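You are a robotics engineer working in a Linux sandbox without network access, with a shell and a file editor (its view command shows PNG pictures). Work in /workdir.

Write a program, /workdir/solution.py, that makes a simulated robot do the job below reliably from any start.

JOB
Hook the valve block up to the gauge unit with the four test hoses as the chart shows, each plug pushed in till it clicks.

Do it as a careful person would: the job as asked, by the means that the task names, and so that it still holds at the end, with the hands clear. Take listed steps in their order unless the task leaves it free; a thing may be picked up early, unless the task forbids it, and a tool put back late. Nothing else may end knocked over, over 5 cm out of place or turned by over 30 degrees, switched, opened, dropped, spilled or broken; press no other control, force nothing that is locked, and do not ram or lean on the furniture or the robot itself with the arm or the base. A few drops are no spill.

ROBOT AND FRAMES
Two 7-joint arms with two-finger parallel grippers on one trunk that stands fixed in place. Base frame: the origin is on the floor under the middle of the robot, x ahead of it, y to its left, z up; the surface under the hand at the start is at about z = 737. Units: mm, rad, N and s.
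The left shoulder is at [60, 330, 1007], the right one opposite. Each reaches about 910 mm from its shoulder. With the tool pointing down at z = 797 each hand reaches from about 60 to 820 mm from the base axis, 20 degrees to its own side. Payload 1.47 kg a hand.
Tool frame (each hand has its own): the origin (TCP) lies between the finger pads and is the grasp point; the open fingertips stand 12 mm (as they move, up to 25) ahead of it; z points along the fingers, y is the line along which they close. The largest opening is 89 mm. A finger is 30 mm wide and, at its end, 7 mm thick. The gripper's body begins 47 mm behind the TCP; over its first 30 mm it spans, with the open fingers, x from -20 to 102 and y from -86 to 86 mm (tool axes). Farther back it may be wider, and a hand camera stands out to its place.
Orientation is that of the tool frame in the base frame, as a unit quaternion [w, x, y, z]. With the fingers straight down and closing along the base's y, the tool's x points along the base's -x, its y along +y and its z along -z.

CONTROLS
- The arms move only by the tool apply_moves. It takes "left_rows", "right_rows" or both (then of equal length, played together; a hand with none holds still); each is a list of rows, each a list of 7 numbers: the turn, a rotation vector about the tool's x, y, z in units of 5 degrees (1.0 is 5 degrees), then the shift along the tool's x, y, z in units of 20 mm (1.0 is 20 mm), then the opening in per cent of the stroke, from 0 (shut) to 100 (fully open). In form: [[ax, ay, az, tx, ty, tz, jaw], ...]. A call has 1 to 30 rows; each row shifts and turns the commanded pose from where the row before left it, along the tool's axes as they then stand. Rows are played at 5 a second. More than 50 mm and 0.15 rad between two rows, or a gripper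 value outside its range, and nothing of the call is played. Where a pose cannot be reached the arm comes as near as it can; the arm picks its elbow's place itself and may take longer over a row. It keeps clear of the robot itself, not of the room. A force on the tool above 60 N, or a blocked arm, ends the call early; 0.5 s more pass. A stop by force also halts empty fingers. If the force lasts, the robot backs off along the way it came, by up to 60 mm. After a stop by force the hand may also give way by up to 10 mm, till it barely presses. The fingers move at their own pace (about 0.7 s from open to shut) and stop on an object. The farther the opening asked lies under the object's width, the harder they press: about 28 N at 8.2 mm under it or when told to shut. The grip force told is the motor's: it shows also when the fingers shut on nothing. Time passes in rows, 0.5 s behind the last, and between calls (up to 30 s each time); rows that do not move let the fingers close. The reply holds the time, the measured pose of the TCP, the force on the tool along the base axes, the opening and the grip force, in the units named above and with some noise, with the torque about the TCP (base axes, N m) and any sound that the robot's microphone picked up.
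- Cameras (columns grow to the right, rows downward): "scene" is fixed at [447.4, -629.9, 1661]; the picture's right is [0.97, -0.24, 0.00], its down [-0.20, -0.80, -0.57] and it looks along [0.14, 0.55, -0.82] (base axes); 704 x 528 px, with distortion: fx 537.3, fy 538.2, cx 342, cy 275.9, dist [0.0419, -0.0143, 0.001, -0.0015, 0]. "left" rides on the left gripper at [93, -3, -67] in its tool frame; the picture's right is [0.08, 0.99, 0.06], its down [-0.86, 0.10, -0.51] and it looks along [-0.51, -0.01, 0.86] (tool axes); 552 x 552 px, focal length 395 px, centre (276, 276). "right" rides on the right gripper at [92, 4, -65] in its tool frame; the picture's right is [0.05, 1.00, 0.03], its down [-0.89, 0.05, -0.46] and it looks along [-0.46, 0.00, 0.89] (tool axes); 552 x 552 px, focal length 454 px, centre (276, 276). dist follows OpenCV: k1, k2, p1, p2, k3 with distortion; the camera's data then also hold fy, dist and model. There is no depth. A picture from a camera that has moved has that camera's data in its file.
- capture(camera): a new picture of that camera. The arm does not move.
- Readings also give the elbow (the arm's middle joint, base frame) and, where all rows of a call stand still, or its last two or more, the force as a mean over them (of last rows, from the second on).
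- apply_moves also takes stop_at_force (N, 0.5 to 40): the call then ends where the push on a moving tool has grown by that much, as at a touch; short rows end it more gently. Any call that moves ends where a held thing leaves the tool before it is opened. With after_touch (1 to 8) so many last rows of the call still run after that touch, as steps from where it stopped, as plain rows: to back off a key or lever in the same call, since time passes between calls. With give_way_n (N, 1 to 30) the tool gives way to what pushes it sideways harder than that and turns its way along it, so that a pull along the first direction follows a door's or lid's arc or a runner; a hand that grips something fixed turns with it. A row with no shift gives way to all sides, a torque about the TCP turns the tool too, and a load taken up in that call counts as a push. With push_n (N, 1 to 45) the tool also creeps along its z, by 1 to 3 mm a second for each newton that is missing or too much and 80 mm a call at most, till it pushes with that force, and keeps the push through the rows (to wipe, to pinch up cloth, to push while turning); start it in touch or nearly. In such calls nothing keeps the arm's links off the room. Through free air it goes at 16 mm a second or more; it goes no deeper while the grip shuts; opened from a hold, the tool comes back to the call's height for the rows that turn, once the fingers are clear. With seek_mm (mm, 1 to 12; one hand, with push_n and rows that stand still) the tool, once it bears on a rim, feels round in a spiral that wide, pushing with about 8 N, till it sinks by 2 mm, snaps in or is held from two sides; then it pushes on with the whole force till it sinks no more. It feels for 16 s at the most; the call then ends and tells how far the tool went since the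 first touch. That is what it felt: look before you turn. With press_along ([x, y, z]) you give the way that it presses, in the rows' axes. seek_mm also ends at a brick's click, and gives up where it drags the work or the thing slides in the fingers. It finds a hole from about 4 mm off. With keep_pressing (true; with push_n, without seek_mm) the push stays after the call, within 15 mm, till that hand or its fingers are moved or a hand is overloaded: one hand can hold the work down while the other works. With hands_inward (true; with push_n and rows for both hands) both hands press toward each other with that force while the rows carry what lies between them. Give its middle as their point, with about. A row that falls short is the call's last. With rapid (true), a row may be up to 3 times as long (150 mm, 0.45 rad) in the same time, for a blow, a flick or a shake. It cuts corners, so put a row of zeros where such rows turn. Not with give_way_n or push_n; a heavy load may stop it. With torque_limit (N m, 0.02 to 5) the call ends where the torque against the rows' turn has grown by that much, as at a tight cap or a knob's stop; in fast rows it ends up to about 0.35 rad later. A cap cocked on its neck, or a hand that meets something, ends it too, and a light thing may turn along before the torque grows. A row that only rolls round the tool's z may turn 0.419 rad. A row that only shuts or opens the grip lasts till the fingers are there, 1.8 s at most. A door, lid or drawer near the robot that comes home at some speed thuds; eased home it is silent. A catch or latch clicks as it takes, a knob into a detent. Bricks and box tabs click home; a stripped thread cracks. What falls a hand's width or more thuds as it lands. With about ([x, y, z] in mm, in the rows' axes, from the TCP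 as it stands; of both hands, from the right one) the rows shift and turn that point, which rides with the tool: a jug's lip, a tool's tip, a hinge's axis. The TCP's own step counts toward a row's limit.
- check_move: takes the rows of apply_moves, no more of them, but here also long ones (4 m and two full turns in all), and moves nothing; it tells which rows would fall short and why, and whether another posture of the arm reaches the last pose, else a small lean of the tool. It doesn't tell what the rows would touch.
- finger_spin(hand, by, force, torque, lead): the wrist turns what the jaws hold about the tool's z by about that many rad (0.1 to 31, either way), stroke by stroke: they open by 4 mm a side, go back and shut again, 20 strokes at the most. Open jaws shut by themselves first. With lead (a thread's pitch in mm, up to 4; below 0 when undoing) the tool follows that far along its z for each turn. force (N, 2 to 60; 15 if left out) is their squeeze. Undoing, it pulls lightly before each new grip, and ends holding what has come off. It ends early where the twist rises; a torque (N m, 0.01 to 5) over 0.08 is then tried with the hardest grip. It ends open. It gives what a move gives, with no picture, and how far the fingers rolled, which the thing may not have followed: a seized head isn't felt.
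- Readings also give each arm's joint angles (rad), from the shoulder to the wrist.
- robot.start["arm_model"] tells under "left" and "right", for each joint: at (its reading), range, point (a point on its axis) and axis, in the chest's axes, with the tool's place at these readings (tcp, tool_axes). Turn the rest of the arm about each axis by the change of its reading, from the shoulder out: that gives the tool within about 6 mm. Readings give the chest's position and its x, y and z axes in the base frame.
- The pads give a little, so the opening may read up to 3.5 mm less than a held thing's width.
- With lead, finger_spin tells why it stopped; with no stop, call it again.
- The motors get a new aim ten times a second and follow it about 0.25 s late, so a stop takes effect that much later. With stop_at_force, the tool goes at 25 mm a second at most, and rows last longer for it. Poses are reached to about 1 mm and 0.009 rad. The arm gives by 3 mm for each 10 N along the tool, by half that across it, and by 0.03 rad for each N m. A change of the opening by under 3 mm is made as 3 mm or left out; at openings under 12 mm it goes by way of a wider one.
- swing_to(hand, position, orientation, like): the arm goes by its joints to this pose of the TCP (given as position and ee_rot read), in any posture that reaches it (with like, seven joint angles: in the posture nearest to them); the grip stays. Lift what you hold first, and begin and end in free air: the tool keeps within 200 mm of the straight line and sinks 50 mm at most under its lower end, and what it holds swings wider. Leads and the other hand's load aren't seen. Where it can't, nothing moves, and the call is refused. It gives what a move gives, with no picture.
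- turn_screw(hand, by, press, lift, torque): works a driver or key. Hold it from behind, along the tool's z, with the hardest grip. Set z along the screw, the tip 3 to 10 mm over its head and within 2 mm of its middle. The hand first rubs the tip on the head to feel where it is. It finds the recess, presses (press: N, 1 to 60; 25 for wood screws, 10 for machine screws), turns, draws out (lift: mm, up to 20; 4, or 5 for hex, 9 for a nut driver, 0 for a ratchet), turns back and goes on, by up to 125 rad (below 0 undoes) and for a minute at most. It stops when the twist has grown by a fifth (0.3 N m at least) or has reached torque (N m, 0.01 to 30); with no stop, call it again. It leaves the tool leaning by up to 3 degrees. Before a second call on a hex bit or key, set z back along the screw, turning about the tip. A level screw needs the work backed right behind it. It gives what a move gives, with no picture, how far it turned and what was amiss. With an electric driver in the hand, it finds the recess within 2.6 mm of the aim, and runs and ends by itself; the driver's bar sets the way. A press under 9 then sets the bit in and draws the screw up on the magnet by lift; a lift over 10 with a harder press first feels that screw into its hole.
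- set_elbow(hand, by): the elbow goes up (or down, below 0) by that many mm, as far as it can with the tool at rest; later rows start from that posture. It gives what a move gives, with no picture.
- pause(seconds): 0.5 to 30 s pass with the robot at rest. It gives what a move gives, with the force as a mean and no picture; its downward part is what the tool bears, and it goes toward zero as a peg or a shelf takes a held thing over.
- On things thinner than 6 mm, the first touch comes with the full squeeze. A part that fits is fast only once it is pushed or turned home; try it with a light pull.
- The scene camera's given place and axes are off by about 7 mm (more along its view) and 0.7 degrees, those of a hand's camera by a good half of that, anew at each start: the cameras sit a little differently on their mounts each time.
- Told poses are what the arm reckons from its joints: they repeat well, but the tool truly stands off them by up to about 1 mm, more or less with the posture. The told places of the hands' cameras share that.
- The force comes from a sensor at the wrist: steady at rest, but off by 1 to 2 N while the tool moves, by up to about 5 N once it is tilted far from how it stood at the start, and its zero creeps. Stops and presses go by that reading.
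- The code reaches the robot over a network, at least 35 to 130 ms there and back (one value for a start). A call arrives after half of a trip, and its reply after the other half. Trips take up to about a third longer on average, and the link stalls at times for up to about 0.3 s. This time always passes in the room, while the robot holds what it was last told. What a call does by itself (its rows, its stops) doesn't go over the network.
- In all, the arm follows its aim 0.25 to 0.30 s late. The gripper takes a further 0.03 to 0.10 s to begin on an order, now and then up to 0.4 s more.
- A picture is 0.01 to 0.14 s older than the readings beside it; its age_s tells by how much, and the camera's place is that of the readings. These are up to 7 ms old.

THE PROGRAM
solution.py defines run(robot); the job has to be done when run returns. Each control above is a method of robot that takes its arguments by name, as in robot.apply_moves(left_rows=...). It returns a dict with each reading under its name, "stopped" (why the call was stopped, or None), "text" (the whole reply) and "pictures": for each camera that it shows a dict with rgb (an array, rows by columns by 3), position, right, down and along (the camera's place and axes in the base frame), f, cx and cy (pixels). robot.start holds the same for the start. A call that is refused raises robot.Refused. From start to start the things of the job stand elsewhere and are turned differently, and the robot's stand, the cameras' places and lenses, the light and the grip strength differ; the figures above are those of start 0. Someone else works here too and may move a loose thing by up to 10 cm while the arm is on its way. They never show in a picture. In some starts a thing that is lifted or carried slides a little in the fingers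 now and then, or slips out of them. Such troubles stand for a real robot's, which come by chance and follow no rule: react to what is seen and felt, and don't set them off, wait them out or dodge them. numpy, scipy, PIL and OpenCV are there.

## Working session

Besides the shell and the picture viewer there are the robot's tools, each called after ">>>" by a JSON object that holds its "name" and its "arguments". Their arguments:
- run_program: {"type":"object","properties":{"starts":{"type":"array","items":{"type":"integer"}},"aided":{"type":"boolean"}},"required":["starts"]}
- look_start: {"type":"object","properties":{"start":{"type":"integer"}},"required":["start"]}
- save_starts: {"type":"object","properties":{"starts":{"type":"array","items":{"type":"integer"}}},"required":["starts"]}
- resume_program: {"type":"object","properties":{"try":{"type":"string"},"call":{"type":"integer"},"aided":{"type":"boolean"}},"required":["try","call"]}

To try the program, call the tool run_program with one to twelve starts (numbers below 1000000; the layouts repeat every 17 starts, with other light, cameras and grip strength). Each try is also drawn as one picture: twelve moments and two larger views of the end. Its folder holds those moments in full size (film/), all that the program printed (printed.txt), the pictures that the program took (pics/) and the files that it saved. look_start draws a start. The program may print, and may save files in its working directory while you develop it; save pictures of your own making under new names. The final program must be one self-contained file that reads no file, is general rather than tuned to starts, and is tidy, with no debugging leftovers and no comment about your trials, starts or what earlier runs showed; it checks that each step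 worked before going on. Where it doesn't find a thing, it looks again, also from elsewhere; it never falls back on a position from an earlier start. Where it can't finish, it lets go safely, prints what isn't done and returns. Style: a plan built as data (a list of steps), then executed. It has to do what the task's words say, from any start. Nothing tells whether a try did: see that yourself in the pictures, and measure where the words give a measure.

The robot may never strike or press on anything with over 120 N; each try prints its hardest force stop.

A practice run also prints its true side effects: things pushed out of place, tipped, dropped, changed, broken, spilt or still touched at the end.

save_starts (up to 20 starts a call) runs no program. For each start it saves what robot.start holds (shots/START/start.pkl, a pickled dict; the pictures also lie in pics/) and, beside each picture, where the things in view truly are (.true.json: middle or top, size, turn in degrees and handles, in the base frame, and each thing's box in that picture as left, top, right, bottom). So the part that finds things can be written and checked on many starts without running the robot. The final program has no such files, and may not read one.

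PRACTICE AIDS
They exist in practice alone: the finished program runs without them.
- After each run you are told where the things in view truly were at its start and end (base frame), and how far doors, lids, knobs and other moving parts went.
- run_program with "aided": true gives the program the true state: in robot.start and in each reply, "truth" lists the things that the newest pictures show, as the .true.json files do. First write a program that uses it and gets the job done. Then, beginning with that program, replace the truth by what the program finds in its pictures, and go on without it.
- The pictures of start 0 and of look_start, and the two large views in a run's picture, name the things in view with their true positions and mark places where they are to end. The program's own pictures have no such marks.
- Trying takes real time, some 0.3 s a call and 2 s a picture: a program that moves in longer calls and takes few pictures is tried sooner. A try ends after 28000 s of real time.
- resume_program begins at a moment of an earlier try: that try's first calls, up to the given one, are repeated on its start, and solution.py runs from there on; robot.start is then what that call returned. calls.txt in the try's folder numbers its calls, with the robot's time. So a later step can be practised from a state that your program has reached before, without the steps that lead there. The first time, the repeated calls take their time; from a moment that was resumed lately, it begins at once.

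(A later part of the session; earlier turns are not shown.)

View /workdir/v/a.png

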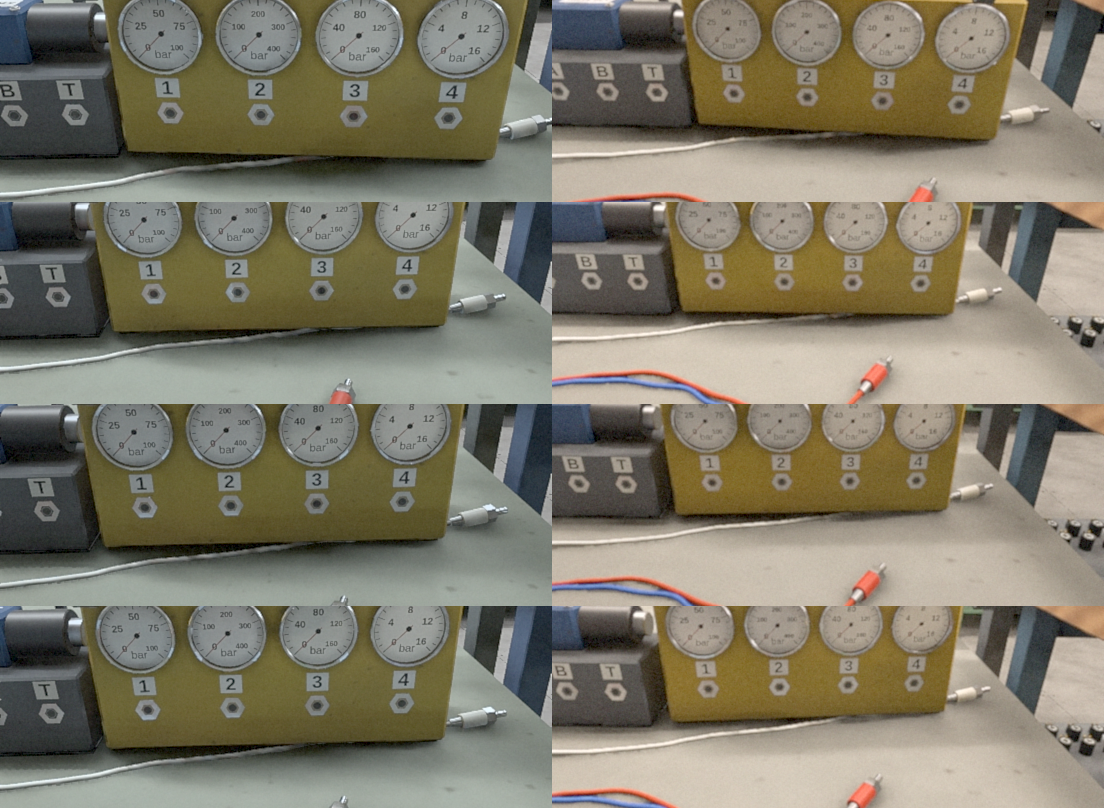

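```bash
cd /workdir && wc -l src/*.py && cat build.sh
```

```text
  136 src/a_geometry.py
  187 src/b_ports.py
   85 src/c_chart.py
  123 src/d_shapes.py
  230 src/e_plugs.py
  129 src/f_arm.py
  101 src/g_grips.py
  238 src/h_workplace.py
  370 src/i_job.py
   60 src/j_plan.py
   77 src/z_debug.py
 1736 total
#!/bin/bash
cd /workdir
if [ "$1" = final ]; then cat src/[a-y]_*.py > solution.py; else cat src/[a-y]_*.py $1 src/z_debug.py > solution.py; fi
python3 -m py_compile solution.py
```

```bash
cd /workdir && cat src/i_job.py src/j_plan.py
```

```text
# ---------------------------------------------------------------- handling

FIT_FORCE, MOST_FORCE = 11.0, 46.0
SIDEWAYS_GIVE, SAG = 0.27, 0.12
BRACE_FORCE, DRAG_FORCE = 45.0, 9.0


class Job(Workplace):
    """The steps of the job."""

    def __init__(self, robot):
        super().__init__(robot)
        self.tried = []

    def choose_grip(self, arm, grips, bench_map, clutter):
        """The cheapest grip that keeps the hand off the units and that the arm can reach, or None."""
        def cost(grip):
            repeats = sum(np.linalg.norm(grip.point - old.point) < 12 and angle_between(grip.pose.axes, old.pose.axes) < 12
                          for old in self.tried)
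            return grip.cost + 0.6 * crowding(grip, bench_map, clutter) + 30 * repeats

        boxes, checks, clutter = self.obstacles(), 0, clutter.astype(np.float32)
        for grip in sorted(grips, key=cost):
            way = [grip.above(height) for height in (0, 25, 50, 80)]
            if arm.slack(grip.pose) < 12 or arm.side * grip.pose.yaw < -35 or clearance(boxes, way, grip.opening) < 3:
                continue
            top = self.raised(way[-1])
            if not self.clear([way[-1], top], grip.opening, 3.0):
                continue
            if arm.can_follow(top, way[-1], grip.pose):
                return grip
            checks += 1
            if checks == 20:
                break
        return None

    def grip_for(self, arm, plug, close_map, wide_map):
        """A grip on a plug, or else on its hose as near to it as there is room."""
        for bench_map in (close_map, wide_map):
            hose = bench_map.hose_of(plug)
            grips = list(hose_grips(arm, hose, self.bench, self.scale))
            if bench_map is close_map:
                grips += plug_grips(arm, plug, self.bench, self.scale)
            grip = self.choose_grip(arm, grips, bench_map, bench_map.clutter(plug, hose))
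            if grip:
                return grip
        return None

    def grip_on_hose(self, arm, key, maps):
        """A grip on the hose toward its loose end, for a plug that is out of sight or out of reach."""
        anchor = self.other_end(*key)
        if anchor is None:
            anchor = self.panels[OTHER[key[1]]].middle
        stretches = [(bench_map.longest_hose(key[0]), bench_map) for bench_map in maps]
        ends = [(hose[::way], bench_map) for hose, bench_map in stretches for way in (1, -1) if len(hose) > 30]
        for hose, bench_map in sorted(ends, key=lambda end: -np.linalg.norm(end[0][0] - anchor))[:len(ends) // 2]:
            axis = unit(hose[0] - hose[4])
            plug = Plug(key[0], hose[0] + TAIL * self.scale * axis, axis)
            grips = [grip for grip in hose_grips(arm, hose, self.bench, self.scale) if grip.behind > 70]
            grip = self.choose_grip(arm, grips, bench_map, bench_map.clutter(plug, hose))
            if grip:
                return plug, grip
        raise StepFailed(f"no loose {key[0]} plug was found that can be taken")

    def find_grip(self, colour, kind):
        """Looks from one place after another; returns a loose plug, a grip for it and a map of the bench."""
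        arm, maps, seen = self.arms[kind], [], None
        if self.gauge_lost:
            self.find_gauge()
        for overview in self.overviews(kind):
            maps.append(overview)
            guesses = [] if seen else self.own_plugs(overview, colour, kind, SURE_PLUG if len(maps) == 1 else LIKELY_PLUG)
            seen = seen or next(filter(None, (self.examine(arm, guess) for guess in guesses[:2])), None)
            if self.gauge_lost:
                raise StepFailed("the gauge unit has moved")
            if seen:
                self.loose[colour, kind] = seen[0]
                grip = self.grip_for(arm, *seen, overview)
                if grip:
                    return seen[0], grip, maps[0]
        return *self.grip_on_hose(arm, (colour, kind), maps), maps[0]

    def take(self, arm, plug, grip):
        """Closes the fingers on a grip and lifts; returns where the plug should sit in the tool's axes."""
        self.tried.append(grip)
        arm.opening = grip.opening
        arm.go(self.raised(grip.above(80)), grip.above(80), grip.above(22))
        arm.move(grip.above(-5), step=2.5, stop_at_force=4.0)
        short = arm.read("position")[2] - grip.pose.place[2]
        size = 2 * self.scale * (HOSE_RADIUS if grip.on_hose else PLUG_RADIUS)
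        if short > 7 or not max(size - 3.5, 0.8) < arm.grip(0.0) < size + 3.5:
            self.let_go(arm, grip.opening)
            raise StepFailed("the fingers did not close on it")
        held = held_by(plug, arm.measured())
        arm.go(lifted(arm.pose, 30 if grip.on_hose else 70), step=20.0)
        return Plug(plug.colour, held.middle * [1, 0, 1], unit(held.axis * [1, 0, 1]))

    def let_go(self, arm, opening):
        arm.grip(opening)
        arm.go(lifted(arm.pose, 80), step=25.0)

    def low_way(self, arm, goal):
        """A way to carry what is held low over the bench, turning it where there is room."""
        front = min(panel.middle[0] for panel in self.panels.values()) - 190
        start, ways = arm.pose, []
        for share in (0.5, 0.0, 1.0):
            via = start.place + share * (goal.place - start.place)
            via[0] = min(via[0], front)
            before, after = replace(start, place=via), replace(goal, place=via)
            ways += [[after, goal], [before, goal], [before, after, goal]]
        ways = [[goal], *ways, [self.raised(start), self.raised(goal), goal]]
        margin = min(8.0, clearance(self.obstacles(), [start, goal], 15) - 1)
        for way in ways:
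            if self.clear([start, *way], 15, margin):
                return way
        raise StepFailed("there is no clear way to carry the plug")

    def free_place(self, arm, key, plug, grip, overview):
        """The hand's pose for laying a plug down in the open, turned so that it can be taken well."""
        panel, boxes, anchor = self.panels[key[1]], self.obstacles(), self.other_end(*key)
        free = overview.plain & ~overview.clutter(plug, overview.hose_of(plug)[:10 + int(grip.behind / 5)])
        room = ndimage.distance_transform_edt(free).astype(np.float32)
        spare = HOSE_LENGTH * self.scale - max(grip.behind, 0) - 50
        places = []
        facings, inmost = ((0,), -280) if grip.on_hose else ((40, 65, 90, 115, 140), -80)
        for back, outward, facing in itertools.product(range(90, 391, 20), range(inmost, 201, 20), facings):
            spot = np.append(panel.middle[:2] + [-back, arm.side * outward], grip.point[2])
            turn = 0.0 if grip.on_hose else wrap(arm.side * facing - yaw_of(plug.axis))
            end = dragged(plug.middle, grip.point, spot, grip.behind) if grip.on_hose else spot
            if not -15 < arm.side * (grip.pose.yaw + turn) < 295 or (key[1] == BLOCK and outward > 140):
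                continue
            body = end + np.outer([-15, 0, 15], heading(yaw_of(plug.axis) + turn))
            cost = (4 * max(0, 32 - overview.at(room, body).min()) + 2 * max(0, 20 - overview.at(room, spot))
                    + 2 * max(0, 100 - min(box.distance(end) for box in boxes))
                    + 0.15 * np.linalg.norm(spot - grip.point) + 0.2 * abs(turn) + 2 * max(0, 30 - np.linalg.norm(end - plug.middle)))
            cost += 0.6 * max(0, (plug.middle - end) @ plug.axis - 20) * (not grip.on_hose)
            if anchor is not None:
                cost += 1.5 * max(0, np.linalg.norm(spot - anchor) - spare)
            places.append((cost, spot, grip.pose.yaw + turn))
        for _, spot, yaw in sorted(places, key=lambda place: place[0]):
            pose = pinch_pose(spot, spot[2] - self.bench, yaw, grip.pose.pitch, 0, grip.opening)
            if arm.slack(pose) > 20 and clearance(boxes, [pose, pose.moved(50 * UP), pose.moved(100 * UP)], grip.opening) > 15:
                return pose
        raise StepFailed("there is no free place for the plug")

    def check_hold(self, arm):
        if arm.read("width") < PLUG_RADIUS * self.scale:
            raise StepFailed("the plug slipped out of the fingers")

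    def lay_down(self, arm, pose, grip):
        """Lays a plug down, or drags it by its hose for as long as that comes easily."""
        if not grip.on_hose:
            self.check_hold(arm)
            arm.go(*self.low_way(arm, pose.moved(45 * UP)), step=20.0)
        elif arm.move(*self.low_way(arm, pose.moved(30 * UP)), step=20.0, stop_at_force=DRAG_FORCE):
            pose = arm.pose.moved(UP * (pose.place - arm.pose.place))
        arm.go(pose.moved(18 * UP))
        arm.move(pose.moved(-6 * UP), step=3.0, stop_at_force=4.0)
        self.let_go(arm, 30.0)

    def shove_gauge(self, end, distance):
        """Pushes the gauge unit's left (-1) or right (1) end back a little, off a hose that it stands on."""
        arm, panel = self.call(GAUGE), self.panels[GAUGE]
        for aside in (135, 80):
            touch = Pose(panel.middle + end * aside * self.scale * panel.rightward, panel.yaw, 25.0)
            touch = touch.moved(-touch.axes @ [-15, 0, fingertip(0)])
            if clearance(unit_boxes(self.panels[BLOCK]), [touch.moved(distance * panel.inward)], 0) > 8:
                break
        ready = touch.moved(-15 * panel.inward)
        arm.opening = 0.0
        arm.go(self.raised(arm.pose), self.raised(ready), ready.moved(30 * UP))
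        arm.move(ready, step=5.0, stop_at_force=5.0)
        self.gauge_lost = True
        self.push(arm, panel.inward, arm.read("force"), touch.place - 20 * panel.inward, 20 + distance)
        arm.go(ready, self.raised(ready), step=20.0)

    def in_hand(self, arm, view, held):
        """Measures the held plug anew, in the tool's axes."""
        self.check_hold(arm)
        now = arm.measured()
        return held_by(fit_rims(view, carried(held, now), self.scale, (1.0, 1.0, 2.0, 1.0, 8.0)), now)

    def port_pose(self, panel, port, held, gap):
        """The pose that lines the held plug up with a port, its tip `gap` mm in front of it."""
        pitch = np.degrees(np.arctan2(held.axis[2], -held.axis[0]))
        pose = Pose(panel.port(port) - gap * panel.inward, panel.yaw, pitch)
        return pose.moved(-pose.axes @ (held.middle + TIP * self.scale * held.axis))

    def sits_well(self, panel, port, held):
        """Whether the plug, held like this, can be pushed home without the hand meeting the unit."""
        home = self.port_pose(panel, port, held, -NIPPLE * self.scale)
        firm = held.middle[2] < fingertip(15) and held.middle[0] > -14
        return held.score > 0.5 and firm and 4 < home.pitch < 26 and clearance(unit_boxes(panel), [home], 15) > 2.5

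    def brace_poses(self, port, busy):
        """Poses with the left fingertips on the gauge unit's top, clear of the other hand, nearest the port first."""
        arm, panel = self.arms[BLOCK], self.panels[GAUGE]
        other = cKDTree(np.concatenate([pose.place + hand_points(30) @ pose.axes.T for pose in busy]))
        hand, case, options = hand_points(0)[::4], unit_boxes(panel)[0], []
        for aside, depth in itertools.product(range(-138, 113, 10), (20, 45, 68)):
            spot = panel.middle + self.scale * (depth * panel.inward + aside * panel.rightward + 100 * UP)
            offset, here = abs((spot - panel.port(port)) @ panel.rightward), []
            for yaw, lean in itertools.product(range(85, 150, 5), (50, 62, 70)):
                pose = Pose(spot, yaw, -lean)
                pose = pose.moved(-pose.axes @ [-15, 0, fingertip(0)])
                if offset < 170 and arm.slack(pose) > 8:
                    points = pose.place + hand @ pose.axes.T
                    gap = other.query(points, distance_upper_bound=50)[0].min()
                    if gap > 13 and case.distance(points[hand[:, 2] < -45]).min() > 10:
                        here.append((max(offset, 15) - min(gap, 30) - 0.3 * min(arm.slack(pose), 30), pose))
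            options += sorted(here, key=lambda option: option[0])[:1]
        return [pose for _, pose in sorted(options, key=lambda option: option[0])]

    @contextlib.contextmanager
    def braced(self, kind, port, busy):
        """Holds the loose gauge unit against the push: the left hand presses on its top and draws back a little."""
        if kind != GAUGE:
            yield
            return
        arm = self.arms[BLOCK]
        arm.opening = 0.0
        ways = ([self.raised(pose.moved(-90 * pose.axes[:, 2])), pose.moved(50 * UP), pose]
                for pose in self.brace_poses(port, busy))
        way = next((way for way in ways if arm.can_follow(*way)), None)
        if way is None:
            raise StepFailed("the left hand can't reach the gauge unit")
        back = unit(arm.shoulder - way[-1].place)
        down = unit((back[2] + 0.08) * back * [1, 1, 0] - UP)
        arm.go(*way[:2])
        # With its elbow out to the side the stretched arm is stiffer against the press.
        arm.set_elbow(max(arm.read("elbow")[2] - 60, arm.shoulder[2]))
        arm.go(way[1], way[2].moved(14 * UP))
        try:
            if not arm.shift(-28 * UP, step=3.0, stop_at_force=5.0):
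                raise StepFailed("the left hand did not meet the gauge unit")
            arm.shift(19 * down, step=8.0)
            arm.move(arm.pose, push_n=BRACE_FORCE, press_along=(down @ arm.pose.axes).tolist(), keep_pressing=True)
            self.robot.pause(seconds=1.0)
            yield
        finally:
            arm.shift(-70 * down, step=18.0)
            arm.pose = arm.measured()
            arm.move(way[0], way[0])
            arm.pose = arm.measured()
            self.park(arm)

    def push(self, arm, inward, zero, start, reach):
        """Pushes on in short steps and yields sideways, so that the plug doesn't jam; returns the depth.

        It ends at the click, `reach` mm past `start`, or where the force is too high for the depth.
        The depth counts from the other hand, which follows the unit that it holds.
        """
        start = start - arm.other_hand()
        for _ in range(40):
            force = arm.read("force") - zero
            push, depth = -float(force @ inward), float((arm.read("position") - arm.other_hand() - start) @ inward)
            if arm.clicked or depth > reach or push > (FIT_FORCE if depth < 3.0 else MOST_FORCE):
                break
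            arm.shift(2.8 * (inward + SAG * (push > 1.5) * UP) + SIDEWAYS_GIVE * (force + push * inward), step=10.0)
        arm.move(arm.measured())
        return depth

    def enter_port(self, arm, kind, port, held):
        """Aims the plug at the port by sight and pushes it in as far as the fingers' hold allows.

        Returns the plug as it then lies, or None where it did not find its way in.
        """
        for right, up in ((0, 0), (0, 1.5), (0, -1.5), (1.5, 0), (-1.5, 0), (0, 3), (0, -3)):
            view = arm.look()
            held, panel = self.in_hand(arm, view, held), sighted(view, self.panels[kind])
            if not self.sits_well(panel, port, held):
                break
            mouth = self.port_pose(panel, port, held, 0.0).moved(right * panel.rightward + up * UP)
            arm.settle_at(mouth.moved(-9 * panel.inward), mouth.moved(-2.5 * panel.inward))
            arm.clicked = False
            if self.push(arm, panel.inward, arm.read("force"), mouth.place, NIPPLE * self.scale + 4) > 3.0 or arm.clicked:
                self.entered.add((held.colour, kind))
                return carried(held if arm.clicked else self.in_hand(arm, arm.look(), held), arm.measured())
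            arm.go(mouth.moved(-10 * panel.inward), mouth.moved(-12 * panel.inward + 15 * UP))
        return None

    def shoulder_pose(self, panel, plug, pitch):
        """The pose with the fingertips on either side of the hose, just behind a plug's sleeve."""
        pose = Pose(plug.middle - (SLEEVE / 2 * self.scale + 3) * panel.inward - 2.5 * UP, panel.yaw, pitch)
        return pose.moved(-pose.axes @ [-15, 0, fingertip(7)])

    def push_by_shoulder(self, arm, panel, behind):
        """Pushes a plug that is part way in from behind its sleeve, where the fingers can't slide on it.

        Where the gauge unit gives way to a slow push, a brisk one lets the unit's own weight hold against it.
        """
        arm.grip(21.0)
        arm.go(behind, step=12.0)
        zero, arm.clicked = arm.read("force"), False
        arm.grip(2 * HOSE_RADIUS * self.scale + 2.5)
        reach = NIPPLE * self.scale + 6
        if self.push(arm, panel.inward, zero, behind.place - 3 * panel.inward, reach) > reach and panel.kind == GAUGE:
            self.gauge_lost = True
            for stride in (24.0, 30.0):
                if not arm.clicked:
                    arm.shift(-11 * panel.inward, step=11.0)
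                    arm.move(*(arm.pose.moved(length * (panel.inward + 0.04 * UP)) for length in (stride, 2 * stride, 20)), step=45.0)
                    arm.move(arm.measured())

    def leave_port(self, arm, key):
        if arm.clicked:
            self.seated.add(key)
        arm.grip(28.0)
        arm.go(arm.pose.moved(20 * UP - 15 * self.panels[key[1]].inward), step=15.0)

    def insert(self, arm, kind, port, held):
        """Plugs in what is held. Returns False, with the plug still in hand, if it has to be taken anew."""
        outlook = self.port_pose(self.panels[kind], min(max(port, 1), 2) if kind == GAUGE else port, held, 45.0)
        arm.go(*self.low_way(arm, outlook.moved((85 if kind == GAUGE else 45) * UP)), step=20.0)
        view = arm.look()
        held = self.in_hand(arm, view, held)
        if kind == GAUGE:
            self.follow_gauge(view)
        panel = self.panels[kind]
        if (kind == GAUGE and self.gauge_lost) or not self.sits_well(panel, port, held):
            return False
        ready = self.port_pose(panel, port, held, 12.0)
        arm.go(ready.moved(25 * UP - 25 * panel.inward), ready.moved(15 * UP), step=25.0)
        with self.braced(kind, port, [arm.pose, ready.moved(28 * panel.inward)]):
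            plug = self.enter_port(arm, kind, port, held)
            if plug is None:
                return False
            if not arm.clicked:
                self.push_by_shoulder(arm, panel, self.shoulder_pose(panel, plug, arm.pose.pitch))
            self.leave_port(arm, (held.colour, kind))
        arm.go(arm.pose.moved(50 * UP - 40 * panel.inward))
        return True

    def finish(self, arm, kind, port, plug):
        """Pushes home a plug that was left part way in."""
        panel = self.panels[kind]
        behind = self.shoulder_pose(panel, plug, PLUG_PITCH)
        arm.opening = 21.0
        arm.go(self.raised(behind), behind.moved(25 * UP))
        with self.braced(kind, port, [arm.pose, behind.moved(35 * panel.inward)]):
            self.push_by_shoulder(arm, panel, behind)
            self.leave_port(arm, (plug.colour, kind))
        arm.go(arm.pose.moved(50 * UP - 40 * panel.inward))

    def connect(self, colour, kind, port):
        """Brings one end of a hose to its port, laying it down first where it can't be taken well."""
        arm, key = self.arms[kind], (colour, kind)
        for _ in range(4):
            plug = self.inspect(kind).get(colour) if key in self.entered else None
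            if plug:
                self.finish(arm, kind, port, plug)
            else:
                plug, grip, overview = self.find_grip(colour, kind)
                held = self.take(arm, plug, grip)
                if not (grip.direct and self.insert(arm, kind, port, held)):
                    self.lay_down(arm, self.free_place(arm, key, plug, grip, overview), grip)
            if key in self.seated:
                return
        raise StepFailed("the plug did not go in")

    def clear_hands(self):
        """Sets down what a hand still holds and brings both hands to their rests."""
        for arm in self.arms.values():
            if arm.opening == 0 and arm.read("width") > 1:
                arm.shift(UP * (self.bench + 22 - arm.pose.place[2]), step=5.0, stop_at_force=4.0)
            if arm.opening < 28:
                arm.grip(28.0)
            self.park(arm)


# ---------------------------------------------------------------- plan

@dataclass
class Step:
    """A method of Job with its arguments. The plan ends where a vital step has failed at every try."""
    action: str
    arguments: tuple = ()
    tries: int = 2
    vital: bool = False


SURVEY = [Step("measure_unit", (BLOCK,), vital=True), Step("measure_unit", (GAUGE,), vital=True),
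          Step("read_chart", vital=True), Step("survey_hoses", (GAUGE,)), Step("survey_hoses", (BLOCK,))]
INSPECTION = [Step("inspect", (GAUGE,)), Step("inspect", (BLOCK,)), Step("clear_hands")]
ROUNDS = 3


def plan_connections(job):
    """The connections still to be made, in an order that lays few hoses over plugs yet to be taken."""
    steps = []
    for kind in (BLOCK, GAUGE):
        def buried(order):
            return sum(burial(job.panels[kind], job.wiring[first, kind], job.loose[later, kind].middle)
                       for first, later in itertools.combinations(order, 2) if (later, kind) in job.loose)

        colours = [colour for colour in COLOURS if (colour, kind) not in job.seated]
        steps += [Step("connect", (colour, kind, job.wiring[colour, kind]), tries=3)
                  for colour in min(itertools.permutations(colours), key=buried)]
    return steps


def execute(job, plan):
    """Carries out the steps in turn; returns False if a vital one could not be done."""
    troubles = (StepFailed, job.robot.Refused)
    for step in plan:
        for _ in range(step.tries):
            try:
                getattr(job, step.action)(*step.arguments)
                break
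            except troubles as trouble:
                print(f"{step.action}{step.arguments}: {trouble}")
                with contextlib.suppress(*troubles):
                    job.clear_hands()
        else:
            if step.vital:
                return False
    return True


def run(robot):
    job = Job(robot)
    wanted = set(itertools.product(COLOURS, (BLOCK, GAUGE)))
    if execute(job, SURVEY):
        for _ in range(ROUNDS):
            if job.seated != wanted:
                execute(job, plan_connections(job) + INSPECTION)
    for colour, kind in sorted(wanted - job.seated):
        print(f"Not done: the {colour} hose is not plugged into the {kind}.")
    if job.seated == wanted:
        print("All eight plugs have clicked into the ports that the chart shows.")
```

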